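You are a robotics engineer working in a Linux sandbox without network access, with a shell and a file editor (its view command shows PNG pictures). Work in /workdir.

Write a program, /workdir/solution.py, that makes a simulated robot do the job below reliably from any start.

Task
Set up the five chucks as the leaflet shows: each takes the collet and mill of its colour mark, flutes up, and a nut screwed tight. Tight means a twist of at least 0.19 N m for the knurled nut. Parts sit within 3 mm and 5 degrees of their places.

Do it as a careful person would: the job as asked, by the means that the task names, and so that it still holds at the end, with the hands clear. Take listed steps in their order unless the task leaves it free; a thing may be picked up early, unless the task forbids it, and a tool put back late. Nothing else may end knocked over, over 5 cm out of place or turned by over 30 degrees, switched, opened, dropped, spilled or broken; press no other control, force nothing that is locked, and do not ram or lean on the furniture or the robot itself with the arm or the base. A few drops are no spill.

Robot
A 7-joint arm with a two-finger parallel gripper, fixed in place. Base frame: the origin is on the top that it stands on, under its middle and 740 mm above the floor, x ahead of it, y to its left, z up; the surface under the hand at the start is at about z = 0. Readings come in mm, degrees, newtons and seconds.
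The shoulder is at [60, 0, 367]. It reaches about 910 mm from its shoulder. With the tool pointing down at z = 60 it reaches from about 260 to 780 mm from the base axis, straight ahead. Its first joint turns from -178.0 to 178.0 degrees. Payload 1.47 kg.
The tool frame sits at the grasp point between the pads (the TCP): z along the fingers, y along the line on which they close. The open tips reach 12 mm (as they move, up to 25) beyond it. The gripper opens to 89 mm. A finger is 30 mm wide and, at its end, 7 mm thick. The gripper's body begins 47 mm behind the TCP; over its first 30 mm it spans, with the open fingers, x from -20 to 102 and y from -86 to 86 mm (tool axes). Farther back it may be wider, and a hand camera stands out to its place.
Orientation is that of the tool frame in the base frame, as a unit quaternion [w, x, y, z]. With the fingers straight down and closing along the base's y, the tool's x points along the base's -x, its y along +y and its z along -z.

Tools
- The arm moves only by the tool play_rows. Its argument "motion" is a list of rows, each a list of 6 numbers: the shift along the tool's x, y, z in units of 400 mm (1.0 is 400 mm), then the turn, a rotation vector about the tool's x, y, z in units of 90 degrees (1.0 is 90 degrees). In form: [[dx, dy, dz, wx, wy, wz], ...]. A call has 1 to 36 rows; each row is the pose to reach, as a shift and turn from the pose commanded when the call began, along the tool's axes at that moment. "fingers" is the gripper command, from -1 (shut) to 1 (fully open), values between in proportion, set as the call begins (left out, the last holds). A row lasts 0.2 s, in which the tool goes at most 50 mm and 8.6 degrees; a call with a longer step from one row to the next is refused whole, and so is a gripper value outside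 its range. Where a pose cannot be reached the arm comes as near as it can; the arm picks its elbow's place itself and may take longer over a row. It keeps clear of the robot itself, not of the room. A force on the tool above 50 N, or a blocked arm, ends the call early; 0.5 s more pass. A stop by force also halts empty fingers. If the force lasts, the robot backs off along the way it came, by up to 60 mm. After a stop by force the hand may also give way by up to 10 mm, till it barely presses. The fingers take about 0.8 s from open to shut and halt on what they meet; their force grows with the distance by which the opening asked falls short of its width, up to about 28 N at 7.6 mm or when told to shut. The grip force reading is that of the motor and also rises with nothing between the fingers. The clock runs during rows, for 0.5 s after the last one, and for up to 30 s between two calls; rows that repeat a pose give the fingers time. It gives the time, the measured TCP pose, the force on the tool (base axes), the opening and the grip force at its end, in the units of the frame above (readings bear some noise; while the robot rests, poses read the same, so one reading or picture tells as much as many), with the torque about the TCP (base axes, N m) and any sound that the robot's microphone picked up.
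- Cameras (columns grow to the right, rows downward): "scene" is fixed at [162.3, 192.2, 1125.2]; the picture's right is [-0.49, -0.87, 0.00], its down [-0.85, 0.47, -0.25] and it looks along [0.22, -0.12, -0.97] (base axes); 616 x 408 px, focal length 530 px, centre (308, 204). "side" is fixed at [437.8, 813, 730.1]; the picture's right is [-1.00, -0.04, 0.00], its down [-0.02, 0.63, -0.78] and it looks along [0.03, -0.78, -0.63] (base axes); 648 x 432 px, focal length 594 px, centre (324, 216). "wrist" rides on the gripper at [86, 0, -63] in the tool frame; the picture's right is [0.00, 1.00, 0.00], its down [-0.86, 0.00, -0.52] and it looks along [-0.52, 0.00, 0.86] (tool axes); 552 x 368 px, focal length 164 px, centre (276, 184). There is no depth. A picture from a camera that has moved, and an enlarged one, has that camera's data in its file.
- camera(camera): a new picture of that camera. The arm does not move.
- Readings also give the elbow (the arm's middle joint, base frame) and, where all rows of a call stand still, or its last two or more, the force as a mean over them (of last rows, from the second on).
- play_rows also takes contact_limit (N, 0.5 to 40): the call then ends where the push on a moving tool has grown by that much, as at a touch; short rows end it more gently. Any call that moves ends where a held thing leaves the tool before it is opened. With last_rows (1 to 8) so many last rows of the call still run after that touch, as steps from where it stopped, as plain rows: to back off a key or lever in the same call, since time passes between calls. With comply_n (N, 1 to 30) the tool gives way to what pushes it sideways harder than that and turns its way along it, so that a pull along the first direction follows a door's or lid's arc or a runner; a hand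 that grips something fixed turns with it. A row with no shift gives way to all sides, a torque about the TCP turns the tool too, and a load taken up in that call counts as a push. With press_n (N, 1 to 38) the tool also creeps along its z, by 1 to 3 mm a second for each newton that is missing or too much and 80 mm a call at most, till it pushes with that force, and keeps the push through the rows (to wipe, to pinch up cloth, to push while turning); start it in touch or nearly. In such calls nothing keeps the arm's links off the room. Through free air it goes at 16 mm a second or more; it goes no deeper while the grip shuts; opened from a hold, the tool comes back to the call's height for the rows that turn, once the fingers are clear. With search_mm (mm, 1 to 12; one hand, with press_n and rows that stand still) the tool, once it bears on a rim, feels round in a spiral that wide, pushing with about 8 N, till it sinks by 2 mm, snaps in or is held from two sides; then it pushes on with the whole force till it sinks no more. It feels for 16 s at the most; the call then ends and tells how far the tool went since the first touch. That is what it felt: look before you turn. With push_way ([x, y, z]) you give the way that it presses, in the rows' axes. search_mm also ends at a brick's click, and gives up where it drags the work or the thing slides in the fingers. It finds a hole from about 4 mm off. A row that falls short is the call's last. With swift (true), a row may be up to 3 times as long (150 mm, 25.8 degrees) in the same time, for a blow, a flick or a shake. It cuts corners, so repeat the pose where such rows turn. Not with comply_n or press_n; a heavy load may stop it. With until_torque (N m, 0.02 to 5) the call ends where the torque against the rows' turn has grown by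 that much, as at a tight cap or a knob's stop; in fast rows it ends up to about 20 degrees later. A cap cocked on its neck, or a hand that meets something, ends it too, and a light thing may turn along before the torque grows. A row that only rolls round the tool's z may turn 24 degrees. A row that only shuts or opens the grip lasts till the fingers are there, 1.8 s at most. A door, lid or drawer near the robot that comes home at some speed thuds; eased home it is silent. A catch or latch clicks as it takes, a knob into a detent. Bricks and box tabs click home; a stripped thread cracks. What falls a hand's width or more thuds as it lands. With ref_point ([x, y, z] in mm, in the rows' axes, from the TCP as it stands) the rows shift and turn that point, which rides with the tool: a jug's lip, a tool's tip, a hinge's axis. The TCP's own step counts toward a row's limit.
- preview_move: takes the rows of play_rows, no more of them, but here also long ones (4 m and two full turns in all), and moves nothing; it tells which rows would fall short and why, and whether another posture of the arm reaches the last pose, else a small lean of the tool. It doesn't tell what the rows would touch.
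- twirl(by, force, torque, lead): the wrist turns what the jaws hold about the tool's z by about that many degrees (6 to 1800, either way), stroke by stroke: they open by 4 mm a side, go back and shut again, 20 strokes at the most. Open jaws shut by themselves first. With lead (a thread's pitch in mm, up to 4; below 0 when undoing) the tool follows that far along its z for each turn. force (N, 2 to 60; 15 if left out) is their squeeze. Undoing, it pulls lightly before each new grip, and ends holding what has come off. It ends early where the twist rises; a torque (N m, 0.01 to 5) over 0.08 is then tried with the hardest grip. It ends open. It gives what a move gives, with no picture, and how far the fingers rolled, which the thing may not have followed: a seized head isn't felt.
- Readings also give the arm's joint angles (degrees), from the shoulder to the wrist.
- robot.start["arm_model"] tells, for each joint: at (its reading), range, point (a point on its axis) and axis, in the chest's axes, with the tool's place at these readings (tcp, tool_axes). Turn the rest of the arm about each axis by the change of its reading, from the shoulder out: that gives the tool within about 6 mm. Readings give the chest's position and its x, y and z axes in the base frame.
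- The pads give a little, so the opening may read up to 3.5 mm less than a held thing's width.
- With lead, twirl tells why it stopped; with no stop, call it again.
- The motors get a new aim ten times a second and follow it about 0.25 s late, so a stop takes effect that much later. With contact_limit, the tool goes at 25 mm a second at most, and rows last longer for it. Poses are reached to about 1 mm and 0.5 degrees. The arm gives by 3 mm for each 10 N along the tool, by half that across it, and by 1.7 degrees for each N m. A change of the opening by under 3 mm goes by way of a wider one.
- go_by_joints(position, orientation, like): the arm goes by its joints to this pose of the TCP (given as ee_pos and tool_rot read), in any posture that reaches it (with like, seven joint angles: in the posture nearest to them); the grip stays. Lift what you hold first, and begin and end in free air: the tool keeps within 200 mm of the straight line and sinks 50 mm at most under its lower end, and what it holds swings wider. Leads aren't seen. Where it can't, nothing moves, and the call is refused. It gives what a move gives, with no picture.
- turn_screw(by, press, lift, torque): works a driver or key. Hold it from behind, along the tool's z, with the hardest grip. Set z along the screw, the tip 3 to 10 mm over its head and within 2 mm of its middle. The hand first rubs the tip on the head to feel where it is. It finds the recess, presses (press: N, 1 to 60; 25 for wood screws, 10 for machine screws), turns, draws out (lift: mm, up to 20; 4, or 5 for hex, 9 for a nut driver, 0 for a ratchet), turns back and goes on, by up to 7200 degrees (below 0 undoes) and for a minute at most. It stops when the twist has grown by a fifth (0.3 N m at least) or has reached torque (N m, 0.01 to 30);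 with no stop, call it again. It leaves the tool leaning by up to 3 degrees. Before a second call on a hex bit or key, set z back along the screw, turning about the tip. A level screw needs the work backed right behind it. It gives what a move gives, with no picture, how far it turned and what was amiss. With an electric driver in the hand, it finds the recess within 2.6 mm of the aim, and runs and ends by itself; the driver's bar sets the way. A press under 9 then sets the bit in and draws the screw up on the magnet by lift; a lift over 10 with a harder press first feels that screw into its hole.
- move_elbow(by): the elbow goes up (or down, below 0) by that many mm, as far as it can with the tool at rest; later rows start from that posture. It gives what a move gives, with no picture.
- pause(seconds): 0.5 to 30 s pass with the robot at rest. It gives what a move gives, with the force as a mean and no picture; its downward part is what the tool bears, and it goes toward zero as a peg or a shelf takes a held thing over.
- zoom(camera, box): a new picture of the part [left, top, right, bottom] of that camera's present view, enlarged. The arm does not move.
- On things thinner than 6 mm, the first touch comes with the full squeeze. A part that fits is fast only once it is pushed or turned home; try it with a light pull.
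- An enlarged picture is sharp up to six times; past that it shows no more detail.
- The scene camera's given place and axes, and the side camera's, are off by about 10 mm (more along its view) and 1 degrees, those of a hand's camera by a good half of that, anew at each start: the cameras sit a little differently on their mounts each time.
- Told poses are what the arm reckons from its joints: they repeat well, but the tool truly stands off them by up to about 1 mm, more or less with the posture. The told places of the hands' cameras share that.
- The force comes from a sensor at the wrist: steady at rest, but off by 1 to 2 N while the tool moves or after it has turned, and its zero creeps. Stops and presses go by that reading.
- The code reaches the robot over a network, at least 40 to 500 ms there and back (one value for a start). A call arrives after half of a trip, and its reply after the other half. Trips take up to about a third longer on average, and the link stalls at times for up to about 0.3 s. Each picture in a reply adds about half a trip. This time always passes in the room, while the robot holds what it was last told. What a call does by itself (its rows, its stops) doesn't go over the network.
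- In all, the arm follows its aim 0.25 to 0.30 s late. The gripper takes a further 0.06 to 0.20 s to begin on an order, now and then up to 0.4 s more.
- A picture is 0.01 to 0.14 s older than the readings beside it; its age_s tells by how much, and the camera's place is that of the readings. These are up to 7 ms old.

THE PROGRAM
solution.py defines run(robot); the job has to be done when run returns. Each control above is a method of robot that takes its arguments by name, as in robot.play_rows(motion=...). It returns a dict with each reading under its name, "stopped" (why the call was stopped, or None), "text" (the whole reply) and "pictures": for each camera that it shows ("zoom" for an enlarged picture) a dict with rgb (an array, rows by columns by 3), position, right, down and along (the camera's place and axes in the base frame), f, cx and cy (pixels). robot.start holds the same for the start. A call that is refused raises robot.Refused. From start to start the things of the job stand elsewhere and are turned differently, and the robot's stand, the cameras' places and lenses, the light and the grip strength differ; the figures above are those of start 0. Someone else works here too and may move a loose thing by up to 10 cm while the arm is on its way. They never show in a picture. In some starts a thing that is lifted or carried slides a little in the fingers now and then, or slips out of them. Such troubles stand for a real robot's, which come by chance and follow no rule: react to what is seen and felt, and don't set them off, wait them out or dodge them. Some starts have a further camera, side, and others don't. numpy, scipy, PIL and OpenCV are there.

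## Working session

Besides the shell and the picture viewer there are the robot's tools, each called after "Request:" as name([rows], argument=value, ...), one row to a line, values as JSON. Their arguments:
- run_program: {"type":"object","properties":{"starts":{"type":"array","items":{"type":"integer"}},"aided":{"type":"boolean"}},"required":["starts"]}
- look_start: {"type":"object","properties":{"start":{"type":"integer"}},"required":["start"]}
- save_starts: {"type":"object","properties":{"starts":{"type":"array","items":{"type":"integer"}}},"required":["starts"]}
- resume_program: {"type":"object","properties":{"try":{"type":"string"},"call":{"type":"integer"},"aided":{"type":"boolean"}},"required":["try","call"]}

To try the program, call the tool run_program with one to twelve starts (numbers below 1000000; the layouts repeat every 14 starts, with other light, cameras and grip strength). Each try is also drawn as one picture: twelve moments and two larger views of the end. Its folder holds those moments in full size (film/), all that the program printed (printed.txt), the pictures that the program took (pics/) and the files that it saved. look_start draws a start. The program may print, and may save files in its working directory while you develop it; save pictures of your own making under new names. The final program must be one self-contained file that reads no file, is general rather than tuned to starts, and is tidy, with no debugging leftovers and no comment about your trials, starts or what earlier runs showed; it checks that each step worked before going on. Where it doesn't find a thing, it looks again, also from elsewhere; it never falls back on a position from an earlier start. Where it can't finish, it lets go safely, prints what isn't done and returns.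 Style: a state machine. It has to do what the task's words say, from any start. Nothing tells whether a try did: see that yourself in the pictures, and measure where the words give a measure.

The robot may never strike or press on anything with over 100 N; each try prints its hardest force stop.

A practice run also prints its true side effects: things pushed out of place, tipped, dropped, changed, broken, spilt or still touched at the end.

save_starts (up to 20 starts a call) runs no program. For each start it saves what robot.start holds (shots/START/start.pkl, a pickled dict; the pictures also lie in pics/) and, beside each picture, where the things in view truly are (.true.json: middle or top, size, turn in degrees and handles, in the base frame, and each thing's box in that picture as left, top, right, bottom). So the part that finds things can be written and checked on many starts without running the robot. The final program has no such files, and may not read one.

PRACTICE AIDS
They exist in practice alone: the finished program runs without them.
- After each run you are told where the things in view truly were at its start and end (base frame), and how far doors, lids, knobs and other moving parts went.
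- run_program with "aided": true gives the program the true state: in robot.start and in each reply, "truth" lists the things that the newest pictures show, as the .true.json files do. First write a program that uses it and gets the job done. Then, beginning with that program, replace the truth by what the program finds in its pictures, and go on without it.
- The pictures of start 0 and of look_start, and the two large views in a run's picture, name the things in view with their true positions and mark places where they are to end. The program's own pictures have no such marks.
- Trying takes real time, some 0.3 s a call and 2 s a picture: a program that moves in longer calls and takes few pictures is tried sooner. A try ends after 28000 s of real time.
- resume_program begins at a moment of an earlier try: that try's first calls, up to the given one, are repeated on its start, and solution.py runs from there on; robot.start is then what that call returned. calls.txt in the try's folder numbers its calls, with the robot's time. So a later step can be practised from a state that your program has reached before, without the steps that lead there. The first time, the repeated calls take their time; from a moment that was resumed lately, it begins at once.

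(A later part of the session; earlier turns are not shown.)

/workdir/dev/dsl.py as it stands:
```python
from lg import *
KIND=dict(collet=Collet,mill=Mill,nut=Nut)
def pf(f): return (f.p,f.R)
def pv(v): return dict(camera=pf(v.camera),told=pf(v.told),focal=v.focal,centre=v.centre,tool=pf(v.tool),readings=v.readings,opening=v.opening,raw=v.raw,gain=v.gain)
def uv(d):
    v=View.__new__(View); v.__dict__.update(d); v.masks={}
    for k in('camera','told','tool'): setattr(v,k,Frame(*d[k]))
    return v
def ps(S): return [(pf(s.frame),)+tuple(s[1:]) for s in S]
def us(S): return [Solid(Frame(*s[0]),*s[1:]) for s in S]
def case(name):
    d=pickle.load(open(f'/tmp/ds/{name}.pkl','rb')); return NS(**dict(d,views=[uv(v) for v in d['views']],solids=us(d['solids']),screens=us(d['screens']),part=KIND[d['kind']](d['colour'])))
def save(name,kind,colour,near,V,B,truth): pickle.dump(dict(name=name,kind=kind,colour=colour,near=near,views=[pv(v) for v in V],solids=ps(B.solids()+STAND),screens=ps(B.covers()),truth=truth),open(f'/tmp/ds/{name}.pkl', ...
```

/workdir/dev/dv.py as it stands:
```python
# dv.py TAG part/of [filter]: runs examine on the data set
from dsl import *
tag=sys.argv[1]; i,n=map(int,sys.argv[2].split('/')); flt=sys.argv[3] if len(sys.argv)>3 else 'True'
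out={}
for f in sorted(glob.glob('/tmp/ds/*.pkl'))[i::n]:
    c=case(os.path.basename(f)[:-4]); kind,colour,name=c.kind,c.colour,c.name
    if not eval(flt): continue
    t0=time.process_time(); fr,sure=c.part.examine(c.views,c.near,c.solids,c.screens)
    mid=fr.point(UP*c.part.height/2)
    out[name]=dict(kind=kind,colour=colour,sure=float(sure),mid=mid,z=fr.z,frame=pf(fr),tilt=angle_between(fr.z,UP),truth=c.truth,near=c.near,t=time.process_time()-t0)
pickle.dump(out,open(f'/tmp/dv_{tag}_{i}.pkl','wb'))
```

```bash
cd /workdir/dev; cat src/70_parts*
```

```text
# ------------------------------------------------------------------- parts

ASKEW, LYING = 5., 50.  # tilts of a part
STEEP = 56.             # the most lean with which the hand can stand a part on the mat


def facing(frames, eye):
    """The frames of round parts, turned about their axes so that x faces the eye."""
    x, y, _ = np.moveaxis(((eye - frames.p)[..., None, :] @ frames.R)[..., 0, :], -1, 0)
    return Frame(frames.p, frames.R @ rot(2, bearing(y, x)))


def arc(radius, z, half_angle, count):
    return rot(2, np.linspace(-half_angle, half_angle, count)) @ [radius, 0, z]


def round_edge(points, inside, shade):
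    return Edge(points, unit(np.cross(UP, points)), np.broadcast_to(inside, points.shape), shade)


def outline(view, frame, rings, shade):
    """The outline, in a view, of a stack of rings given as radius and height."""
    points = np.concatenate([circle(radius, z, 72) for radius, z in rings])
    pixels = np.clip(view.project(frame.points(points)), -1e4, 1e4).astype(np.float32)
    return round_edge(points[cv2.convexHull(pixels, returnPoints=False)[:, 0]], points.mean(0), shade)


def flanks(view, frame, radius, heights, shade):
    """The two sides of a cylinder whose frame faces the view."""
    reach = np.degrees(np.arccos(min(1, radius / max(frame.local(view.camera.p)[0], 1))))
    points = np.concatenate([arc(radius, z, reach, 2) for z in heights])
    return Edge(points, np.broadcast_to(UP, points.shape), points * UP, shade)


def drum(radius, bottom, top, scale):
    """The outline of a short cylinder seen from above its +x side, scaled about its middle."""
    ring = circle(radius, 0, 16)
    ring[:, 2] = -np.sign(ring[:, 0].round()) * (top - bottom) / 2
    return scale * ring + UP * (top + bottom) / 2


def tones_along(view, frames, lines, screens):
    """The tones at the points of lines on round parts that face the view, and whether they are in sight."""
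    points = facing(frames, view.camera.p).points(lines.reshape(-1, 3))
    tones = tones_of(sample(view.rgb, view.project(points)))
    return tones.reshape(points.shape[:-2] + lines.shape), view.sees(points.mean(-2), screens)


class Part:
    """A round part. Its frame is at its foot, with z up its axis."""
    kind = ""
    radius = height = 0.
    flat = 90.  # its tilt when it lies on its side
    wobble = 2.  # how far off a guess at its tilt may be
    mark = 0.   # how far above its foot lies the middle of what the camera goes by
    tips = 0.   # how far above its foot the fingertips hold it
    shifts = (0, 3.5)  # by how much higher they may hold it
    lift = 0.   # the rise that frees it from a hole or a peg
    seat = 0.   # the height of its foot when it is set into a chuck
    entry = 0.  # the height at which its foot first comes near what is on the chuck
    spare = 22.  # how far over that it is brought, since it may have slid down in the fingers

    def __init__(self, colour):
        self.colour = colour
        self.shades = [shade_of(colour)]
        self.frame = None
        self.last = None  # where its mark was when it was lost
        self.done = False
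        self.failures = self.parkings = 0
        self.misses = []  # where the hand has tried in vain to grip it
        self.turned = 0.

    def __str__(self):
        return f"{self.kind} of the {self.colour} chuck"

    def rims(self, frame, margin=0.):
        """Points that enclose the part at this frame."""
        radius = self.radius + margin
        return frame.points(np.r_[circle(radius, -margin, 8), circle(radius, self.height + margin, 8)])

    def solid(self):
        return Solid.cylinder(self.frame, self.radius, 0, self.height)

    def spheres(self, frame):
        """Spheres that stand in for the part at this frame."""
        return np.c_[frame.points(self.shape[:, :3]), self.shape[:, 3]]

    def on_chuck(self):
        return self.frame.p[2] > 55 and self.tilt() < LYING

    def tilt(self):
        return angle_between(self.frame.z, UP) if self.frame else 0.

    def lose(self):
        if self.frame:
            self.frame, self.last = None, self.frame.point(UP * self.mark)

    def grip(self, lean=0., higher=0.):
        """The tool's frame in the part's; a positive lean raises the camera's side.

        On a part that has fallen over, the fingers' lowest corners stay just over the ground.
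        """
        axes, tip, tilt = rot(1, -lean) @ rot(0, 180), tip_reach(2 * self.radius), self.tilt()
        if tilt < LYING or self.kind == "nut" and abs(lean) < STEEP:
            height, on_pad = self.tips + higher - lean ** 2 / 800, [-np.clip(lean / 4, -7, 7), 0, tip]
        else:
            height = self.tips + higher + 5.5
            slope, tilt = np.radians([lean - np.sign(lean) * tilt, tilt])
            ground = self.radius * np.sin(tilt) + (self.height - height) * abs(np.cos(tilt))
            within = min(6, (ground - .7) / (np.cos(slope) + abs(np.sin(slope))))
            on_pad = [(within - 15) * np.sign(slope.round(1)), 0, tip - within]
        return Frame(UP * height - axes @ on_pad, axes)

    def rest(self, tilt, yaw=0.):
        """Its frame when it stands, or lies at this tilt, on the ground with its mark over the origin."""
        axes = rot(2, yaw) @ rot(1, tilt)
        return Frame(UP * (self.radius if tilt else self.mark) - axes[:, 2] * self.mark, axes)

    def rests(self):
        return [self.rest(0)] + [self.rest(self.flat, yaw) for yaw in range(0, 360, 15)]

    def tipped(self, frame, tilt):
        """The frame turned about the mark by a rotation vector."""
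        return frame @ Frame(UP * self.mark, turn(tilt)) @ Frame(-UP * self.mark)

    def score(self, views, frames, screens=(), pattern=None, doubt=.002):
        """How much the views look as if the part were at each of the frames.

        A pattern is the points that have the part's shade, and those round them that do not.
        doubt is the weight of a view that shows nothing, which is counted in as well.
        """
        total, seen = 0., doubt
        for view in views:
            mark = frames.point(UP * self.mark)
            toward = view.camera.p - mark
            slant = angle_between(toward, frames.z)
            size = self.mark_size(slant) * view.focal / length(toward)
            weight = view.sees(mark, screens) * np.minimum(size / 12, 1) ** 2
            turned = Frame(mark, facing(frames, view.camera.p).R @ rot(0, 180 * (slant > 90)))
            pixels = [view.project(turned.points(points - UP * self.mark)) for points in pattern or self.pattern]
            within, around = (np.array([sample(view.mask(shade), at).mean(-1) for shade in self.shades])
                              for at in pixels)
            total = total + weight * ((within - around) / (.7 * within + .3)).max(0)
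            seen = seen + weight
        return total / seen

    def mark_size(self, slant):
        """How large what the camera goes by looks from this far off the axis."""
        return 2 * self.radius

    def spot(self, views, frames, reach, pitch, screens=(), doubt=.002):
        """The best fit among the frames, shifted level by up to reach; with its score."""
        steps = np.arange(-reach, reach + .1, pitch)
        shifts = grid(steps, steps, [0])
        tried = Frame(np.concatenate([frame.p + shifts for frame in frames]),
                      np.repeat([frame.R for frame in frames], len(shifts), 0))
        scores = self.score(views, tried, screens, doubt=doubt)
        return tried.pick(scores.argmax()), scores.max()

    def set_off(self, views, point):
        """The views, prepared such that a white part at the point stands out even from a pale ground."""
        return [view.without_ground(self.shades[0], point) for view in views] if self.shades == [PALE] else views

    def refit(self, views, frame):
        yaw = 2 if angle_between(frame.z, UP) > ASKEW else .01
        return self.fit(views, frame, (3, 3, .01, yaw, .01))

    def locate(self, views, frame, reach):
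        """Where the part rests, within reach of frame."""
        views = self.set_off(views, frame.p)
        spotted, score = self.spot(views, [frame], reach, 1)
        (frame, share), (moved, moved_share) = self.refit(views, frame), self.refit(views, spotted)
        if moved_share > share + .1:
            frame, share = moved, moved_share
        note("locate", self.kind, self.colour, frame, score, share)
        if min(score, share) < .35 and share < .6:
            raise Trouble(f"the {self} is not where it was")
        return frame

    def locate_held(self, views, frame):
        """Where the part is in the fingers, in which it may have slid."""
        slides = np.arange(self.height + 7 - self.tips)
        scores = self.score(views, Frame(frame.p - np.outer(slides, UP), np.tile(frame.R, (len(slides), 1, 1))))
        slid = slides[np.argmax(scores > scores.max() - .2)]
        fitted, share = self.fit(views, frame, (1, 1, .01, .01, .01))
        if slid or length(fitted.p - frame.p) > 2.5:
            loose, loose_share = self.fit(views, frame.moved(-UP * slid), (4, 4, 4, 5, 5), rounds=2)
            if loose_share > share + .15:
                fitted, share = loose, loose_share
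        note("held", self.kind, self.colour, frame, fitted, slid, scores.max(), share, scores[0])
        return fitted if share > .35 else frame

    def seated(self, views, seat):
        """Whether the views show the part at its seat on the chuck."""
        fitted, share = self.refit(views, seat)
        note("seated", self.colour, self.score(views, fitted), share, fitted.p - seat.p)
        return share > .42 and length(fitted.p - seat.p) < 3.5

    def contrast(self, views, frames, screens):
        """How clearly the views show the two smooth sides of the part's body at each of the frames."""
        radii, heights = self.body.T
        lines = np.array([[np.c_[0 * radii, side * (radii + out), heights] for side in (-1, 1)]
                          for out in (-1.5, .7, 2.5)])
        total, seen = 0., .1
        for view in views:
            tones, weight = tones_along(view, frames, lines, screens)
            inside, outside, beyond = np.moveaxis(tones, -4, 0)
            step = length(inside - outside)[..., 1:]
            noise = length(np.diff(inside, axis=-2)) + length(outside - beyond)[..., 1:] / 2
            total = total + weight * ((step - noise) / (step + noise + .15)).mean((-1, -2))
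            seen = seen + weight
        return total / seen

    def likeness(self, views, frames, screens):
        return self.score(views, frames, screens) + self.contrast(views, frames, screens)

    def evidence(self, views, frame, screens):
        """What speaks for a frame besides the fit of the edges."""
        return self.likeness(views, frame, screens) / 3

    def leanings(self, upright, flat, askew):
        """The frames to try for a part that leans on something, given the best guess for each way to rest."""
        return [askew]

    def guess(self, views, marks, tilts, screens):
        """The likeliest frame with a tilt in this range, by a random search that begins at the marks."""
        chance = np.random.default_rng(0)
        poses = np.c_[marks, chance.uniform((0, tilts[0]), (360, tilts[1]), (len(marks), 2))]
        for spread in .7 ** np.arange(8):
            axes = rot(2, poses[:, 3]) @ rot(1, np.clip(poses[:, 4], *tilts))
            frames = Frame(poses[:, :3] - self.mark * axes[..., 2], axes)
            best = np.argsort(-self.likeness(views, frames, screens))[:60]
            poses = chance.normal(np.repeat(poses[best], 15, 0), spread * np.array([2, 2, 2, 12, 12]))
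            poses[::5, 3:] = 180 + poses[::5, 3:] * [1, -1]
        return frames.pick(best[0])

    def examine(self, views, near, solids, screens):
        """How the part rests near a point, going by close views, and how sure that is.

        The solids begin with the bench's top, the block's base and its chucks. A pose is doubted
        if it floats, or sinks into one of these; only a standing part may reach into a chuck.
        """
        views = self.set_off(views, near)
        places = near + grid(*[np.arange(-54, 55, 3)] * 3)
        nearness = np.exp(-(length(places - near) / 30) ** 2) * (distance_to(solids, places) > 2)
        odds = (votes(views, self.shades[:1], places, screens)[0] + .1) ** 4 * nearness + 1e-12
        chance = np.random.default_rng(0)
        marks = chance.normal(chance.choice(places, 8000, p=odds / odds.sum()), self.radius / 3)
        upright, flat, inverted, askew = (self.guess(views, marks, tilts, screens) for tilts in
                                          ((0, 0), (self.flat, self.flat), (180, 180), (ASKEW, 180)))
        fixed, free = (.01, .01), (self.wobble, self.wobble)
        fits = []
        for frame, turns, doubt in [(upright, fixed, 0), (flat, (1, .01), 0), (inverted, fixed, .1),
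                                    *((frame, free, .2) for frame in self.leanings(upright, flat, askew))]:
            frame, share = self.fit(views, frame, (3, 3, 3, *turns), screens, reach=3, rounds=2)
            doubt += .4 * (gap(frame, self.shape, solids[:2 if abs(frame.z[2]) > .6 else 12]) < -6)
            doubt += .25 * (gap(frame, self.shape, solids) > 10)
            fits.append((frame, share + self.evidence(views, frame, screens) - doubt))
            note("guess", frame, self.score(views, frame, screens), share, self.contrast(views, frame, screens))
        note("examine", self.kind, self.colour, *max(fits, key=itemgetter(1)), 0, near, len(views))
        return max(fits, key=itemgetter(1))

    def fit(self, views, frame, spread, screens=(), reach=4, rounds=1):
        """The frame fitted to the part's edges, and the share of them that fit.

        spread is how far it may be off along the base's axes and in its two tilts.
        """
        mark = frame.point(UP * self.mark)
        views = [view for view in views if self.mark_size(angle_between(view.camera.p - mark, frame.z)) > 3] or views

        def placed(values):
            return self.tipped(frame, [*values[3:], 0]).moved(values[:3])

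        def sightings(values):
            frames = [facing(placed(values), view.camera.p) for view in views]
            return [(view, view.camera, f, partial(self.edges, view, f)) for view, f in zip(views, frames)]

        values, share = align(np.zeros(5), np.array(spread), sightings, np.linspace(reach, 1, 4), screens)
        if rounds > 1:
            return self.fit(views, placed(values), spread, screens, reach, rounds - 1)
        return placed(values), share


class Collet(Part):
    kind = "collet"
    radius, height, flat, wobble = 16., 40., 81.5, 15.
    mark, tips, lift, seat, entry = 34., 27., 20., 62., 92.
    shape = beads(UP * 10, UP * 29, 12, 15)
    pattern = drum(16, 30, 37, .8), drum(16, 30, 37, 1.25)
    body = np.linspace((10.8, 2), (14.5, 27), 10)

    def leanings(self, upright, flat, askew):
        return [askew] + [self.tipped(upright, tilt) for tilt in circle(2 * self.wobble, 0, 4)]

    def edges(self, view, frame):
        shade, slant = self.shades[0], angle_between(view.camera.p - frame.point(UP * self.height), frame.z)
        bore = Mill.SIZES[self.colour][0] / 2
        if slant < 55:
            mouth = arc(bore + .5, 39.5, 60, 15)
            return [outline(view, frame, ((16, 30), (16, 35), (12, 40)), shade),
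                    round_edge(mouth, mouth * [2, 2, 1], shade)]
        if slant > 125:
            band = np.r_[arc(16, 30, 60, 13), arc(16, 35, 60, 13)]
            return [round_edge(band, band * [1, 1, 0] + UP * 32.5, shade),
                    round_edge(np.r_[circle(11.5, 0, 24), circle(bore + .2, 0, 16)], 0 * UP, "any")]
        ends = np.r_[arc(16, 30, 70, 15), arc(12 * np.sign(slant - 90), 40, 65, 11)]
        return [round_edge(ends, ends * [1, 1, 0] + UP * self.mark, shade),
                flanks(view, frame, 16, (31.5, 32.5, 33.5), shade)]


class Mill(Part):
    kind = "mill"
    mark, tips, lift, seat, entry, spare = 46.5, 54., 32., 62., 102., 42.
    SIZES = {"red": (12, 83), "yellow": (8, 72), "green": (16, 92), "blue": (10, 76), "white": (14, 86)}

    def __init__(self, colour):
        super().__init__(colour)
        diameter, self.height = self.SIZES[colour]
        self.radius = diameter / 2
        self.shape = np.c_[grid([0], [0], np.linspace(4, self.height - 4, 9)), np.full(9, self.radius)]
        self.shifts = (0, 3.5, self.height - 64, -16, -34, -50)
        self.body = np.linspace((self.radius, 2), (self.radius, 38), 13)

    @cached_property
    def pattern(self):
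        r = self.radius
        beyond = np.r_[grid([r], [0], (28, 35, 58, 65)), grid([0], (-r - 4, r + 4), (44, 49))]
        return np.r_[arc(r, 44, 45, 3), arc(r, 49, 45, 3)], beyond

    def seated(self, views, seat):
        """The band merges with the collet, but seen steeply the flutes stand out against it."""
        views = [view for view in views if angle_between(view.camera.p - seat.point(UP * self.mark), UP) < 34]
        pattern = [np.concatenate([arc(self.radius, z, 40, 5) for z in zs]) for zs in ((44, 47, 50), (56, 58, 60))]
        score = self.score(views, seat, pattern=pattern)
        note("seated", self.colour, score)
        return score > .3

    def likeness(self, views, frames, screens):
        """Over the band a mill is fluted, and under it smooth."""
        lines = np.array([[arc(self.radius, self.mark + side * z, 35, 3) for z in range(8, 25, 2)] for side in (1, -1)])
        total, seen = 0., .1
        for view in views:
            tones, weight = tones_along(view, frames, lines, screens)
            flutes, shank = np.moveaxis(np.median(length(np.diff(tones, axis=-3)), (-1, -2)), -1, 0)
            total = total + weight * (flutes - shank) / (flutes + shank + .05)
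            seen = seen + weight
        return super().likeness(views, frames, screens) + total / seen - .6

    def mark_size(self, slant):
        return np.minimum(2 * self.radius, 11 * np.sin(np.radians(slant)))

    def edges(self, view, frame):
        r, shade = self.radius + .3, self.shades[0]
        return [round_edge(np.r_[arc(r, 41, 50, 9), arc(r, 52, 50, 9)], [r, 0, self.mark], shade),
                flanks(view, frame, r, np.linspace(43, 50, 7), shade)]


class Bores(Part):
    """The openings of a nut on their own, which tell which way up it is."""
    radius, mark = 27., 11.

    def edges(self, view, frame):
        """From below, the hole in the nut's top shows only through its wide bore."""
        eye, points = frame.local(view.camera.p), circle(13.2, 22, 32)
        if eye[2] < 0:
            lip = circle(13.2, 17, 32)
            points = np.r_[lip[length(lip + (eye - lip) * 17 / (17 - eye[2])) < 21], circle(22.4, 0, 32)]
        return [round_edge(points, points * UP, "any")]

    def share(self, views, frame):
        return np.mean([self.fit([view], frame, (.5, .5, .5, 1, 1), reach=2)[1] for view in views])


class Nut(Part):
    kind = "nut"
    radius, height = 27., 22.
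    mark, tips, lift, seat, entry = 11., 11., 12., 85., 154.
    shape = np.c_[circle(16, 11, 10), np.full(10, 11)]
    pattern = drum(27, 0, 20, .87), drum(27, 0, 20, 1.17)
    body = np.linspace((27, 2), (27, 17), 4)

    def __init__(self, colour):
        super().__init__(colour)
        self.shades = [DARK, DARK + " pale"]  # its top may mirror a lamp
        self.bores = Bores(colour)
        self.felt_for = False  # whether the fingers have sought it on its chuck after the camera could not find it

    def rests(self):
        return [self.rest(0)]

    def locate_held(self, views, frame):
        """A nut does not stand out against the fingers and the block; it is set by feel."""
        return frame

    def evidence(self, views, frame, screens):
        return super().evidence(views, frame, screens) + self.bores.share(views, frame) - .45

    def leanings(self, upright, flat, askew):
        return [askew] + [self.tipped(frame, [180, 0, 0]) for frame in (flat, askew)]

    def refit(self, views, frame):
        """A nut may rest askew, with one side on a peg or an edge, or the other way up."""
        level = super().refit(views, frame)
        tilted, flipped = (self.fit(views, self.tipped(level[0], [flip, 0, 0]), (3, 3, 3, 5, 5)) for flip in (0, 180))
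        best = tilted if ASKEW < angle_between(tilted[0].z, UP) < LYING and tilted[1] > level[1] else level
        return flipped if self.bores.share(views, flipped[0]) > self.bores.share(views, best[0]) + .2 else best

    def edges(self, view, frame):
        rings = (26.2, 0), (27, 2), (27, 19), (24, 22)
        return [outline(view, frame, rings, "darker")] + self.bores.edges(view, frame)


def changes(views, former_views, bench, known):
    """Points at which the bench looks other than it did, apart from the known places; the clearest first."""
    sheets = np.stack([spots(bench.top, 4, z) for z in (10, 35, 60, 85, 110)])
    shown, seen = np.zeros(sheets.shape[:-1]), .7
    for view, former in product(views, former_views):
        if length(view.camera.p - former.camera.p) + length(view.centre - former.centre) < 6:
            change = view.change(former)
            for points in known:
                view.blot(change, points)
            in_sight = view.sees(sheets, bench.screens)
            shown, seen = shown + in_sight * sample(change, view.project(sheets)), seen + in_sight
    strength = np.stack([cv2.GaussianBlur(sheet, (0, 0), 2.5) for sheet in shown / seen])
    strength[distance_to(block_solids(bench.block), sheets) < 0] = 0
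    found = []
    while strength.max() > .04 and len(found) < 4:
        found.append(sheets.reshape(-1, 3)[strength.argmax()])
        note("change", found[-1], strength.max())
        strength[length((sheets - found[-1])[..., :2]) < 50] = 0
    return found


def peaks(image, sheet, size, count):
    """The points of a sheet at which an image has its strongest patches of about this size."""
    response = cv2.GaussianBlur(image, (0, 0), size) - cv2.GaussianBlur(image, (0, 0), 2 * size)
    top = (response >= cv2.dilate(response, np.ones((9, 9)))) & (response > .02)
    return sheet[top][np.argsort(-response[top])[:count]]


class Finder:
    """Looks for loose parts in the views of a survey."""

    def __init__(self, views, bench):
        self.views, self.bench = views, bench
        self.screens = bench.covers()
        self.seeds, self.found = {}, {}

    def leads(self, part):
        """Scores and frames at which the part may be, the likeliest first."""
        looks = part.kind, part.shades[0]
        if looks not in self.found:
            self.found[looks] = self.candidates(part)
        return self.found[looks]

    def places(self, part):
        """Where the views agree that there is something of the part's shade."""
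        shade = part.shades[0]
        if shade not in self.seeds:
            self.seeds[shade] = []
            for z in (12, 35, 51):
                sheet = spots(self.bench.top, 3, z)
                image = votes(self.views, [shade], sheet, self.screens)[0]
                self.seeds[shade] += list(peaks(image, sheet, 6 if part.kind == "nut" else 2.5, 20))
        return self.seeds[shade] + [hole + UP * part.mark for hole in self.bench.holes()]

    def candidates(self, part):
        found, fixtures = [], block_solids(self.bench.block) + self.bench.leaflet[:1] + STAND
        for seed in self.places(part):
            level = self.bench.level(seed)
            views = [view for view in self.views if view.sees(seed, self.screens) > 0]
            frames = [rest.moved([*seed[:2], level]) for rest in part.rests()]
            if part.kind != "nut" and any(length(hole - seed * [1, 1, 0]) < 10 for hole in self.bench.holes()):
                frames[0] = Frame.flat(*seed[:2], z=5)
            frames = [frame for frame in frames if abs(frame.point(UP * part.mark)[2] - seed[2]) < 13]
            if frames and views:
                frame, _ = part.spot(views, frames, 6, 3, self.screens, doubt=.25)
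                frame, score = part.spot(views, [frame], 4, 1, self.screens, doubt=.25)
                score -= .2 * (angle_between(frame.z, UP) > LYING) + .15 * (level > 30)
                if score > .1 and gap(frame, part.shape, fixtures) > -4:
                    found.append((score, frame))
        distinct = []
        for score, frame in sorted(found, key=lambda entry: -entry[0]):
            if all(length(frame.point(UP * part.mark) - other.point(UP * part.mark)) > 35 for _, other in distinct):
                distinct.append((score, frame))
        return distinct
```

```bash
cd /workdir/dev; cat src/90_job*
```

```text
# ----------------------------------------------------------------- the job

MOST_FAILURES = 9    # with one part
MOST_TROUBLES = 40   # in all
MOST_ALARMS = 3      # that the block has moved
MOST_SEARCHES = 3    # after one survey
FREE_RUN = 1000.     # a nut runs down freely for nearly three turns
THREAD_LEAD = 1.5
TIGHT = .3           # N m, safely over the twist that the task asks for
SURE = .7            # how well a close look must fit to leave no doubt
CLEAR = .55          # how well a sighting from afar must fit to be trusted
BLIND = Solid(Frame.flat(0, 0), (-2e3, -2e3, -100), (2e3, 2e3, 290))


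class State(Enum):
    SURVEY = auto()
    CALIBRATE = auto()
    MAP = auto()
    SEARCH = auto()
    CHOOSE = auto()
    APPROACH = auto()
    GRASP = auto()
    CARRY = auto()
    INSERT = auto()
    RESUME = auto()
    TIGHTEN = auto()
    VERIFY = auto()
    PARK = auto()
    NUDGE = auto()
    SHOVE = auto()
    RECOVER = auto()
    RECHECK = auto()
    RETIRE = auto()
    END = auto()


class Look(NamedTuple):
    """A close look for a part at a place, and what came of it."""
    place: np.ndarray
    frame: Frame
    sureness: float


def stations(mat, offset):
    """Postures high over the known mat, by azimuth, from which to survey it."""
    found = {}
    for azimuth, reach in product(range(offset - 140, 75, 30), (440, 465, 490, 410, 380, 350)):
        q = plain_posture(azimuth, reach, 400, 20)
        inside = cv2.pointPolygonTest(mat, tool_at(q).p[:2].tolist(), True)
        if inside > 105 and self_gap(link_frames(q)) > 5:
            found.setdefault(azimuth, q)
    return found


class Job:
    """The state machine. Each state is the method of its name and returns the next state."""

    def __init__(self, robot):
        self.arm = Arm(robot)
        self.eyes = Eyes(self.arm)
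        self.overview = [View(picture) for picture in robot.start["pictures"].values()]
        self.parts = [kind(colour) for kind in (Collet, Mill, Nut) for colour in COLOURS]
        self.bench = None
        self.wide_views, self.views = [], []
        self.former_views, self.former_frames = [], {}  # of the last survey that found everything
        self.looks = defaultdict(list)  # for each part, since the last survey
        self.searches = self.troubles = self.alarms = self.sweep_offset = 0
        self.part = self.pick = self.place = None
        self.parking = self.map_doubted = False
        self.held = None   # the part's frame in the tool's, while it is in the hand
        self.way_out = []  # poses that lead the hand back into free air

    def run(self):
        state = State.SURVEY
        while state is not State.END:
            note("state", state.name, str(self.part))
            try:
                state = getattr(self, state.name.lower())()
            except Exception as trouble:  # whatever has gone wrong, the hand must not be left in the work
                print(f"{state.name.lower()}: {trouble}")
                note("trouble", state.name, str(trouble), isinstance(trouble, Trouble) or print(__import__("traceback").format_exc()[-700:]))
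                self.troubles += 1
                state = State.RECOVER if self.troubles < MOST_TROUBLES else State.RETIRE

    # -- moving and looking

    def things(self, without=None):
        parts = [part.solid() for part in self.parts if part.frame and part is not without]
        return self.bench.solids() + STAND + parts

    def obstacles(self):
        return self.things(self.part) + self.bench.walls()

    def go(self, posture):
        hand = hand_spheres(self.arm.opening, self.part.spheres(self.held) if self.held else None)
        if self.bench:
            toll = self.bench.toll if self.held else None
            self.arm.travel(posture, Space(self.things(), self.bench.walls() + self.bench.headroom(), hand, toll))
        else:
            self.arm.travel(posture, Space([BLIND], [], hand))

    def look_at(self, points, distance, slants, headings, rolls, margin=0.):
        """A list with a view of the points, or with none; angles count from their azimuth."""
        azimuth, bench = azimuth_of(points.mean(0)), self.bench
        plan = plan_look(points, distance, slants, azimuth + headings, azimuth + rolls,
                         self.things() + bench.walls() + bench.headroom(), bench.covers() + bench.rack)
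        if plan.path is None:
            return []
        try:
            self.go(plan.posture)
        except NoWay:
            return []
        return [self.eyes.on(points, margin)]

    def back_out(self):
        while self.way_out:
            tool = self.way_out.pop()
            if not self.arm.line(tool, step=20):
                self.arm.move(tool, step=20)

    def holding(self):
        return abs(self.arm.opening - 2 * self.part.radius + 1) < 4

    def look_in_hand(self, view, tolerance=0.):
        """Follows a slide of the part in the fingers."""
        held = view.tool.inverse() @ self.part.locate_held([view], view.tool @ self.held)
        if length(held.p - self.held.p) > tolerance:
            self.held = held

    def let_go(self, frame):
        self.part.frame, self.held = frame, None
        self.arm.grip(2 * self.part.radius + FINGER_ROOM - 2)

    def over(self, foot, axis=UP):
        """The tool's pose at which the held part has its foot there and points along the axis."""
        axes = swing((self.arm.aim @ self.held).z, axis) @ self.arm.aim.R
        return Frame(foot - axes @ self.held.p, axes)

    def lower(self, foot, axis=UP):
        """Lowers the held part until it touches or its foot is there; gives the foot's height and if it touched."""
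        arm = self.arm
        near = (arm.aim @ self.held).p[2] < foot[2] + 12 or arm.line(self.over(foot + UP * 10, axis), contact_limit=4)
        there = near and arm.line(self.over(foot, axis), step=1.5, contact_limit=4)
        return (arm.tool @ self.held).p[2], not there

    # -- finding the parts

    def seat(self, part):
        return self.bench.chuck(part.colour, part.seat - THREAD_LEAD * min(part.turned / 360, 3))

    def at_seat(self, part):
        return part.frame is not None and part.tilt() < ASKEW and length(part.frame.p - self.seat(part).p) < 3

    def lost_over_chuck(self, part):
        return part.last is not None and length((part.last - self.seat(part).p)[:2]) < 30

    def fresh_leads(self, finder, part):
        """Where the part may be: not where another one is, nor where something has looked like it all along."""
        others, leads = [other.solid() for other in self.parts if other.frame], []
        formers = [frame for other, frame in self.former_frames.items() if frame and other.shades == part.shades]
        for score, frame in finder.leads(part):
            if all(length(frame.p - former.p) > 60 for former in formers):
                score -= max(0, part.score(self.former_views, frame, self.bench.covers(), doubt=.25))
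            if gap(frame, part.shape, others) > -4:
                leads.append((score, frame))
        return sorted(leads, key=itemgetter(0), reverse=True)

    def look_closely(self, part, near):
        """Looks for the part near a point from three sides, and takes a sure sighting as its place."""
        views = []
        for slants, heading in ((about(32, 7, 1), -80), (about(0, 15, 2), 0), (about(32, 7, 1), 80)):
            sight = partial(self.look_at, near + circle(12, 4, 8), margin=50)
            views += (sight(210, slants, about(heading, 25, 2), about(0, 30, 3))
                      or sight(320, about(slants[0], 12, 2), about(heading, 25, 3), about(0, 30, 3)))
        frame, sureness = part.examine(views, near, self.things(), self.bench.covers()) if views else (None, 0)
        self.looks[part].append(Look(near, frame, sureness))
        if sureness > SURE:
            self.adopt(part, frame)

    def adopt(self, part, frame):
        part.frame = frame
        if self.at_seat(part):
            part.frame, part.done = self.seat(part), part.kind != "nut"
        elif any(length(other.frame.p - frame.p) < 15 for other in self.parts
                 if other.frame and other.kind == part.kind == "nut" and other is not part):
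            part.frame = None

    def seen_on_chuck(self, part):
        mark = self.seat(part).points(circle(part.radius, part.mark, 8))
        views = self.look_at(mark, 220, about(26, 5, 1), about(0, 30, 3), about(0, 30, 3), 25)
        return bool(views) and part.seated(views, self.seat(part))

    def track_down(self, part, leads):
        """Looks closely where the part was, where the bench has changed and at the doubtful leads."""
        known = [other.rims(frame, 8) for other, former in self.former_frames.items()
                 for frame in (former, other.frame) if frame and other.frame is not former]
        places = [part.last] if part.last is not None and part is not self.part else []
        places += changes(self.views, self.former_views, self.bench, known)[:self.searches + 1]
        places += [frame.point(UP * part.mark) for score, frame in leads[:self.searches + 1]
                   if score > .35 / self.searches]
        looks = self.looks[part]
        for near in places:
            if part.frame is None and all(length(near - look.place) > 25 for look in looks):
                self.look_closely(part, near)
        best = max(looks, key=attrgetter("sureness"), default=None)
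        if part.frame is None and best and best.sureness > SURE - .05 * self.searches:
            self.adopt(part, best.frame)
        elif part.frame is None and self.searches == MOST_SEARCHES:
            if leads and leads[0][0] > CLEAR:
                self.adopt(part, leads[0][1])
            elif part.kind == "nut" and self.lost_over_chuck(part) and not part.felt_for:
                part.frame, part.felt_for = self.seat(part), True

    def find_parts(self, missing):
        """Takes clear sightings as they are, and tracks the other parts down."""
        finder = Finder(self.views, self.bench)
        for part in missing:
            score, frame = next(iter(self.fresh_leads(finder, part)), (0, None))
            note("lead", part.kind, part.colour, score, frame)
            if score > CLEAR and frame.z[2] > .99 and not part.failures:
                part.frame = frame
        for part in missing:
            if part.frame is None:
                self.track_down(part, self.fresh_leads(finder, part))

    # -- the states

    def survey(self):
        """Sweeps the wrist camera over the whole bench."""
        if self.bench is None:
            self.arm.move(self.arm.aim.moved(UP * max(0, 380 - self.arm.tool.p[2])), opening=WIDE)
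        for view in self.former_views:
            view.masks.clear()
        self.wide_views, self.views, visited = [], [], []
        while True:
            mat = mat_outline(self.overview + self.wide_views)
            ahead = {azimuth: q for azimuth, q in stations(mat, self.sweep_offset).items() if azimuth not in visited}
            if not ahead:
                return State.MAP if self.arm.joint_errors.any() else State.CALIBRATE
            visited.append(min(ahead, key=lambda azimuth: abs(azimuth - azimuth_of(self.arm.tool.p))))
            self.go(ahead[visited[-1]])
            if self.arm.opening < WIDE - 3:
                self.arm.grip(WIDE)
            self.wide_views.append(self.eyes.whole())
            self.views += [self.eyes.zoom((.5, row), .5) for row in (.27, .66)]

    def calibrate(self):
        """Finds how the wrist camera sits, by looking at the block from several sides."""
        self.bench = Bench(self.wide_views, self.views)
        block, screens, mount = self.bench.block, self.bench.screens, self.eyes.mount
        labels = block.points(grid(CHUCK_X, [-48], [LABEL_Z]))
        for slant, heading, roll in ((0, 0, 85), (35, 90, 40), (35, 0, 0), (-20, 0, 0), (35, -90, -40), (0, 0, -85)):
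            self.views += self.look_at(labels, 290, about(slant, 10, 1), about(heading, 25, 2), about(roll, 15, 2), 55)
        fit_block(self.views, block, screens, (30, 22, 14, 10, 7, 4, 4, 2, 1.5), mount, least_share=.7)
        mount.correct(self.wide_views)
        self.arm.joint_errors = mount.error[6:]
        note('mount', self.eyes.mount.error)
        return State.MAP

    def map(self):
        """Works out where the fixtures are, and which of the loose parts are still where they were."""
        seated = [part for part in self.parts if self.at_seat(part)]
        self.bench = bench = Bench(self.wide_views, self.views, self.bench if self.part else None)
        for rack in bench.rack[:1]:
            corners = rack.frame.points(grid((-150, 150), (-80, 80), (30, 70)))
            for heading in (-30, 30):
                self.views += self.look_at(corners, 300, (40, 30, -40), about(heading, 20, 1), about(0, 30, 1))
        note('bench', bench.block, [s.frame for s in bench.leaflet[1:2] + bench.rack + bench.tray[:1]])
        for part in self.parts:
            if part in seated:
                part.frame = self.seat(part)
            elif part.frame and part.score(self.views, part.frame, bench.covers(), doubt=.25) < .45:
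                part.lose()
        self.looks.clear()
        self.searches, self.map_doubted = 0, False
        return State.SEARCH

    def search(self):
        """Looks at what has been seen least, more closely each time, and finds the loose parts."""
        self.searches += 1
        tried = []
        for _ in range(5):
            places = self.bench.unseen(self.views, .3 + .4 * self.searches)
            places = places[distance_to(tried, places) > 0]
            near = length(places[:, None] - places) < 150
            if not len(places) or near.sum(1).max() < 6:
                break
            patch = places[near[near.sum(1).argmax()]]
            tried.append(Solid.cylinder(Frame(patch.mean(0)), 160, -99, 99))
            self.views += self.look_at(np.r_[patch, patch.mean(0) + circle(120, 0, 6)], 330,
                                       about(20, 17, 2), about(0, 40, 2), about(0, 40, 2))
        missing = [part for part in self.waiting() if part.frame is None]
        self.find_parts(missing)
        self.bench.add_rack_step([part.frame.p for part in self.parts if part.kind == "mill" and part.frame])
        note("found", [(part.kind, part.colour, part.frame) for part in self.parts])
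        if all(part.frame for part in missing):
            self.former_views, self.former_frames = self.views, {part: part.frame for part in self.parts}
        elif self.searches < MOST_SEARCHES:
            return State.SEARCH
        return State.CHOOSE

    def waiting(self):
        """The parts that are still to be set, leaving out the chucks that had to be given up."""
        given_up = {part.colour for part in self.parts if part.failures >= MOST_FAILURES and not part.done}
        return [part for part in self.parts if not part.done and part.colour not in given_up]

    def choose(self):
        """Takes the parts in the leaflet's order; one that keeps giving trouble waits for the others of its kind."""
        waiting = self.waiting()
        if not waiting:
            return State.RETIRE
        due = [part for part in waiting if part.kind == waiting[0].kind]
        if not any(part.frame for part in due):
            for part in due:
                part.failures += 3
            return State.SURVEY
        self.part = min((part for part in due if part.frame),
                        key=lambda part: (part.failures // 2, -part.failures, abs(reach_of(part.frame.p) - EASY_REACH)))
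        return State.APPROACH

    def approach(self):
        """Plans the transfer, goes to the part and looks where it is now."""
        part, expected = self.part, self.part.frame
        if self.map_doubted:
            return State.SURVEY
        if part.kind == "nut" and self.at_seat(part):
            return State.RESUME
        transfer = plan_transfer(part, self.bench, self.obstacles())
        note("plan", transfer)
        if transfer is None or part.tilt() > LYING and len(part.misses) > 1 and part.failures % 2:
            return State.NUDGE
        self.arm.grip(transfer.opening)
        self.go(transfer.pick.posture)
        view = self.eyes.on(part.rims(expected), 25)
        if view.sees(expected.point(UP * part.mark)):
            part.lose()
            part.frame = part.locate([view], expected, 15)
        shift = part.frame.point(UP * part.tips) - expected.point(UP * part.tips)
        fallen = part.tilt() > LYING
        if length(shift) > 8 or angle_between(part.frame.z, expected.z) > ASKEW * (1 + fallen):
            if fallen:
                part.lose()
            raise Trouble(f"the {part} rests otherwise than was thought")
        self.pick, self.parking = [tool.moved(shift) for tool in transfer.pick.path], transfer.parking
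        return State.GRASP

    def grasp(self):
        """Goes down round the part, closes on it and lifts it."""
        arm, part = self.arm, self.part
        _, hover, lifted, grasp = self.pick
        rest = part.frame
        part.lose()
        part.misses.append(grasp.p)
        arm.move(hover)
        for back, tool in ((hover, lifted), (lifted, grasp)):
            self.way_out.append(back)
            if not arm.line(tool, contact_limit=5) and length(arm.tool.p - grasp.p) > 5.5:
                raise Trouble(f"the hand met something on its way to the {part}")
        arm.grip(0)
        if not self.holding():
            raise Trouble(f"the fingers did not close on the {part}")
        part.misses.clear()
        held = arm.tool.inverse() @ rest @ Frame(UP * part.tips)
        held = Frame(held.p * [1, 0, 1], swing(held.z, held.z * [1, 0, 1]) @ held.R)
        self.held = held @ Frame(-UP * part.tips)
        self.back_out()
        if self.parking:
            return State.PARK
        if self.holding():
            self.look_in_hand(self.eyes.on(part.rims(arm.tool @ self.held), 10), 4)
        return State.CARRY

    def bring(self, plan):
        """Takes the held part to where a plan to set it down begins."""
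        if plan.path is None:
            raise Trouble(f"the {self.part} cannot be set down as it is held")
        if self.holding():
            self.go(plan.posture)
        if not self.holding():
            raise Trouble(f"the {self.part} has left the fingers")

    def carry(self):
        """Takes the part over its chuck, and looks whether the block still stands there."""
        part = self.part
        self.place = plan_insert(part, self.held.inverse(), self.bench.chuck(part.colour), self.obstacles())
        note("place", self.place)
        self.bring(self.place)
        in_hand = Solid.cylinder(self.arm.tool @ self.held, part.radius + 3, -5, part.height)
        if self.alarms < MOST_ALARMS and not self.bench.block_stands(self.eyes.zoom((.5, .35), .65), [in_hand]):
            self.alarms += 1
            self.map_doubted = True
            raise Trouble("the block is not where it was")
        return State.INSERT

    def aim_at_chuck(self):
        """Looks how the part sits in the hand and where its chuck's axis is; gives the latter."""
        part, chuck = self.part, self.bench.chuck(self.part.colour)
        view = self.eyes.on(np.r_[part.rims(self.arm.tool @ self.held), chuck.points(circle(16, 95, 8))], 10)
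        self.look_in_hand(view)
        if part.kind == "mill":
            collet, share = Collet(part.colour).fit([view], chuck.moved(UP * Collet.seat), (1, 1, .01, .01, .01))
            if share > .5 and length(collet.p[:2] - chuck.p[:2]) < 3:
                chuck = collet
        note("aim", self.held, chuck)
        return chuck.p * [1, 1, 0]

    def insert(self):
        """Lowers the part onto its chuck, feeling for the way in if it lands on the rim."""
        arm, part = self.arm, self.part
        axis = self.aim_at_chuck()
        home = release_height(part, self.held.inverse())
        self.way_out = [self.over(axis + UP * (part.entry + part.spare))]
        arm.move(self.way_out[0])
        depth = home - 3 * (home == part.seat)
        height, touched = self.lower(axis + UP * depth)
        note("foot", height, home, touched)
        if home + 4 < height < part.entry + 8 and self.holding():
            arm.feel_down(4 + part.failures)
            height, touched = self.lower(np.r_[(arm.aim @ self.held).p[:2], depth])
            note("foot", height, home, touched)
        if height > max(home + 4, part.seat + 10) and self.holding():
            raise Trouble(f"the {part} does not go home")
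        aside = length(((arm.tool @ self.held).p - axis)[:2])
        part.done = part.kind == "mill" and touched and self.holding() and abs(height - part.seat) < 2.5 and aside < 6
        self.let_go(self.seat(part))
        return State.TIGHTEN if part.kind == "nut" else State.VERIFY

    def resume(self):
        """Goes back to a nut that is on its chuck but not yet tight."""
        part = self.part
        self.place = plan_insert(part, part.grip(), self.bench.chuck(part.colour), self.obstacles())
        if self.place.path is None:
            raise Trouble(f"the hand cannot get at the {part}")
        self.arm.grip(2 * part.radius + FINGER_ROOM - 2)
        self.go(self.place.posture)
        return State.TIGHTEN

    def stroke(self):
        """One turn of the hand with the nut; gives how far it went and the twist at its end."""
        arm, most = self.arm, self.place.stroke
        idle, roll, creeping = arm.torque[2], 0., False
        while roll < most - 3 and arm.torque[2] - idle < TIGHT and not arm.cramped():
            free = FREE_RUN - self.part.turned - roll
            if creeping:
                roll += arm.roll(3, 3, THREAD_LEAD)
            else:
                angle = min(most - roll, free if free > 10 else 120)
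                went = arm.roll(angle, 23 if free > 10 else 5, THREAD_LEAD, until_torque=.2)
                roll, creeping = roll + went, went < angle
            note("stroke", self.part.turned + roll, arm.torque[2] - idle)
        return roll, arm.torque[2] - idle

    def tighten(self):
        """Screws the nut down by one stroke, and goes on until the wrist feels that it is tight."""
        arm, part = self.arm, self.part
        start = Frame(part.frame.point(part.grip().p), self.place.path[-1].R)
        self.way_out = [start.moved(UP * 70)]
        arm.move(start, contact_limit=8)
        arm.grip(0)
        if not self.holding():
            if not part.turned:
                part.lose()
            raise Trouble(f"the {part} is not on its chuck")
        roll, twist = self.stroke()
        if twist >= TIGHT and part.turned + roll < FREE_RUN / 2:
            arm.roll(-roll - 20, 23, THREAD_LEAD)
            raise Trouble(f"the {part} binds before it is down")
        part.turned += roll
        self.let_go(self.seat(part))
        if twist >= TIGHT:
            note("tight", part.turned, twist)
            part.done, self.way_out = True, [arm.aim.moved(UP * 70)]
            return State.VERIFY
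        arm.roll(-roll, 23)
        if roll < 20:
            raise Trouble(f"the arm has no room to turn the {part}")
        if part.turned > 2 * FREE_RUN:
            raise Trouble(f"the {part} does not get tight")
        return State.TIGHTEN

    def verify(self):
        """Draws the hand back. A part that was not felt to be home is looked at, if need be from the side."""
        part = self.part
        self.back_out()
        part.done = (part.done or part.seated([self.eyes.on(part.rims(part.frame), 15)], part.frame)
                     or self.seen_on_chuck(part))
        if not part.done:
            part.lose()
            raise Trouble(f"the {part} does not sit right")
        return State.CHOOSE

    def park(self):
        """Stands or lays the part on the mat, to be gripped anew."""
        part, grip, solids = self.part, self.held.inverse(), self.obstacles()
        for upright in (True, False) if can_stand(part, grip) else (False, True):
            plan = plan_park(part, grip, upright, parking_places(self.arm.tool.p, self.bench, solids), solids)
            if plan.path:
                break
        self.bring(plan)
        rest = plan.path[-1] @ self.held
        rest = rest.moved(-UP * part.rims(rest)[:, 2].min())
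        self.way_out = [plan.path[1]]
        self.arm.move(plan.path[1])
        self.lower(rest.p - UP * 8, rest.z)
        self.let_go(self.arm.tool @ self.held if rest.z[2] < .9 else rest)
        self.back_out()
        part.parkings += 1
        if part.parkings > 2:
            raise Trouble(f"the {part} had to be set down again")
        return State.APPROACH if self.parking else State.CHOOSE

    def nudge(self):
        """Rolls a part that the hand cannot get round toward free space, by stroking over its top."""
        arm, part = self.arm, self.part
        plan = plan_nudge(part, self.obstacles()) if part.tilt() > ASKEW or part.failures > 2 else NO_PLAN
        note("nudge", plan)
        if part.tilt() > LYING and (plan.path is None or part.failures % 4 == 3):
            return State.SHOVE
        if plan.path:
            hover, touch, end = plan.path
            arm.grip(0)
            self.go(plan.posture)
            for _ in range(3):
                self.way_out = [hover]
                if (arm.line(touch.moved(UP * 5), contact_limit=3)
                        and arm.line(touch.moved(-UP * 3), step=1, contact_limit=2)):
                    break
                arm.line(arm.aim.moved(-UP))
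                arm.line(arm.aim.moved(end.p - touch.p + UP), step=15)
                self.back_out()
        part.lose()
        raise Trouble(f"the hand cannot get round the {part}")

    def shove(self):
        """Pushes a fallen part that cannot be rolled free out of its gap."""
        arm, part = self.arm, self.part
        plan = plan_shove(part, self.bench, self.obstacles())
        note("shove", plan)
        if plan.path:
            hover, start, end = plan.path
            arm.grip(0)
            self.go(plan.posture)
            self.way_out = [hover]
            arm.line(start, contact_limit=3)
            if length(arm.tool.p - start.p) < 4:
                arm.line(end, contact_limit=8)
                self.way_out = [hover.moved(arm.tool.p - start.p)]
                part.frame = part.frame.moved(arm.tool.p - start.p)
        part.lose()
        raise Trouble(f"the hand cannot get round the {part}")

    def recover(self):
        """Gets the hand back into free air after a step has failed."""
        part = self.part
        if part is None:
            self.sweep_offset = (self.sweep_offset + 10) % 30
            return State.SURVEY
        part.failures += 1
        self.arm.rest()
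        if self.held and self.holding():
            self.back_out()
            self.map_doubted |= part.failures % 3 == 0
            return State.PARK if self.parking or self.map_doubted else State.CARRY
        if self.held:
            below = (self.arm.tool @ self.held).point(UP * part.mark)[:2]
            part.last = np.r_[below, self.bench.level(below) + 30]
        self.let_go(part.frame)
        self.back_out()
        return State.CHOOSE if part.frame else State.RECHECK

    def recheck(self):
        """Looks for the part where it was lost; if it is not there, the bench is surveyed anew."""
        part = self.part
        if not self.lost_over_chuck(part):
            self.look_closely(part, part.last)
        elif self.seen_on_chuck(part):
            self.adopt(part, self.seat(part))
        else:
            self.look_closely(part, self.seat(part).point(UP * (part.mark + part.height / 3)))
        return State.CHOOSE if part.frame else State.SURVEY

    def retire(self):
        """Sets down what is still held, takes the hand clear and tells what is left undone."""
        try:
            if self.held:
                self.way_out = [self.arm.aim]
                self.lower((self.arm.aim @ self.held).p * [1, 1, 0] - UP * 4)
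                self.let_go(None)
            self.back_out()
            self.go(plain_posture(azimuth_of(self.arm.tool.p), 440, 400, 20))
            note("end view", self.eyes.on(self.bench.block.points(grid((-220, 220), (-70, 70), (35, 150)))) and 0)
        except Trouble as trouble:
            print(f"retire: {trouble}")
        for part in self.parts:
            if not part.done:
                print(f"not done: the {part}")
        return State.END


def run(robot):
    Job(robot).run()
```

```bash
cd /workdir/dev; cat ds.py; cat dv.sh; cat t1.py; for s in 240 243 232; do echo == $s; grep -v "^\(guess\|locate\|held\|seated\|change\)" ../runs/031_start$s/printed.txt | cut -c1-200 | tail -40; done
```

```text
from dsl import *
from y1 import cached_bench
s=sys.argv[1]; R=Run(s); seen=[]; B=None
for n in R.notes('examine'):
    if len(n)<9: continue
    near=n[7]; zs=[k for k in range(n[0]) if 'pic' in R.L[k]][-n[8]:]
    if not any('truth' in R.L[k]['reply'] for k in zs): continue
    T=[t for k in zs for t in R.L[k]['reply'].get('truth',[]) if n[2] in t['name'] and (n[2]=='nut' or t['name'].startswith(n[3])) and length(near-t['centre'])<90]
    t=min(T,key=lambda t:length(near-t['centre']),default=None)
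    key=(n[2],n[3],tuple(np.round(t['centre'])) if t else tuple((near/30).round()))
    if seen.count(key)>=(2 if t else 1): continue
    seen.append(key); B=B or cached_bench(R)
    save(f"{s.replace('start','')}_{n[0]}",n[2],n[3],near,[R.view(k) for k in zs],B,t and dict(centre=t['centre'],tilt=t['tilt']))
print(s,len(seen))
#!/bin/bash
cd /workdir/dev; export OMP_NUM_THREADS=1 OPENBLAS_NUM_THREADS=1
python dv.py $1 0/2 "$2" & python dv.py $1 1/2 "$2"; wait
# compact trace of a run: t1.py RUN [filter]
from lg import *
R=Run(sys.argv[1]); flt=sys.argv[2] if len(sys.argv)>2 else ''; cur=''; lastopt=None
for n in R.N:
    if n[1]=='state': cur=n[3]
    if flt not in cur: continue
    if n[1]=='option': lastopt=n
    if n[1]=='plan': print(n[0],'plan',cur[:22],fmt(lastopt[2:]) if n[2] and lastopt else bool(n[2])); lastopt=None
    if n[1]=='flipping': print(n[0],fmt(n[1:5]),bool(n[5][1]))
    if n[1]=='trouble': print(n[0],'  TROUBLE',n[2],n[3][:70])
    if n[1] in('examine','locate'):
        k=max(k for k in range(n[0]) if 'pic' in R.L[k]); p=dict(collet=Collet,mill=Mill,nut=Nut)[n[2]](n[3]); c=n[4].point(UP*p.height/2)
        t=min((t for t in R.L[k]['reply'].get('truth',[]) if n[2] in t['name']),key=lambda t:length(c-t['centre']),default=None)
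        print(n[0],'  ',n[1],n[2],n[3],c.round().tolist(),round(angle_between(n[4].z,UP)),fmt(n[5:7]),t and (t['centre'],t['tilt']))
    if n[1] in ('foot','tight'): print(n[0],'  ',fmt(n[1:]))
== 240
carry: the collet of the white chuck has left the fingers (on purpose)
approach: the collet of the white chuck is not where it was
approach: the collet of the white chuck is not where it was
not done: the collet of the white chuck
not done: the mill of the white chuck
calls 357 wall 929 cpu 275 MB 257
== 243
carry: the collet of the white chuck has left the fingers (on purpose)
approach: the collet of the white chuck is not where it was
not done: the collet of the white chuck
not done: the mill of the white chuck
calls 491 wall 1508 cpu 577 MB 300
== 232
carry: the collet of the white chuck has left the fingers (on purpose)
shove: the hand cannot get round the collet of the white chuck
nudge: the hand cannot get round the collet of the white chuck
nudge: the hand cannot get round the collet of the white chuck
nudge: the hand cannot get round the collet of the white chuck
nudge: the hand cannot get round the collet of the white chuck
not done: the collet of the white chuck
not done: the mill of the white chuck
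calls 701 wall 1977 cpu 746 MB 332
```

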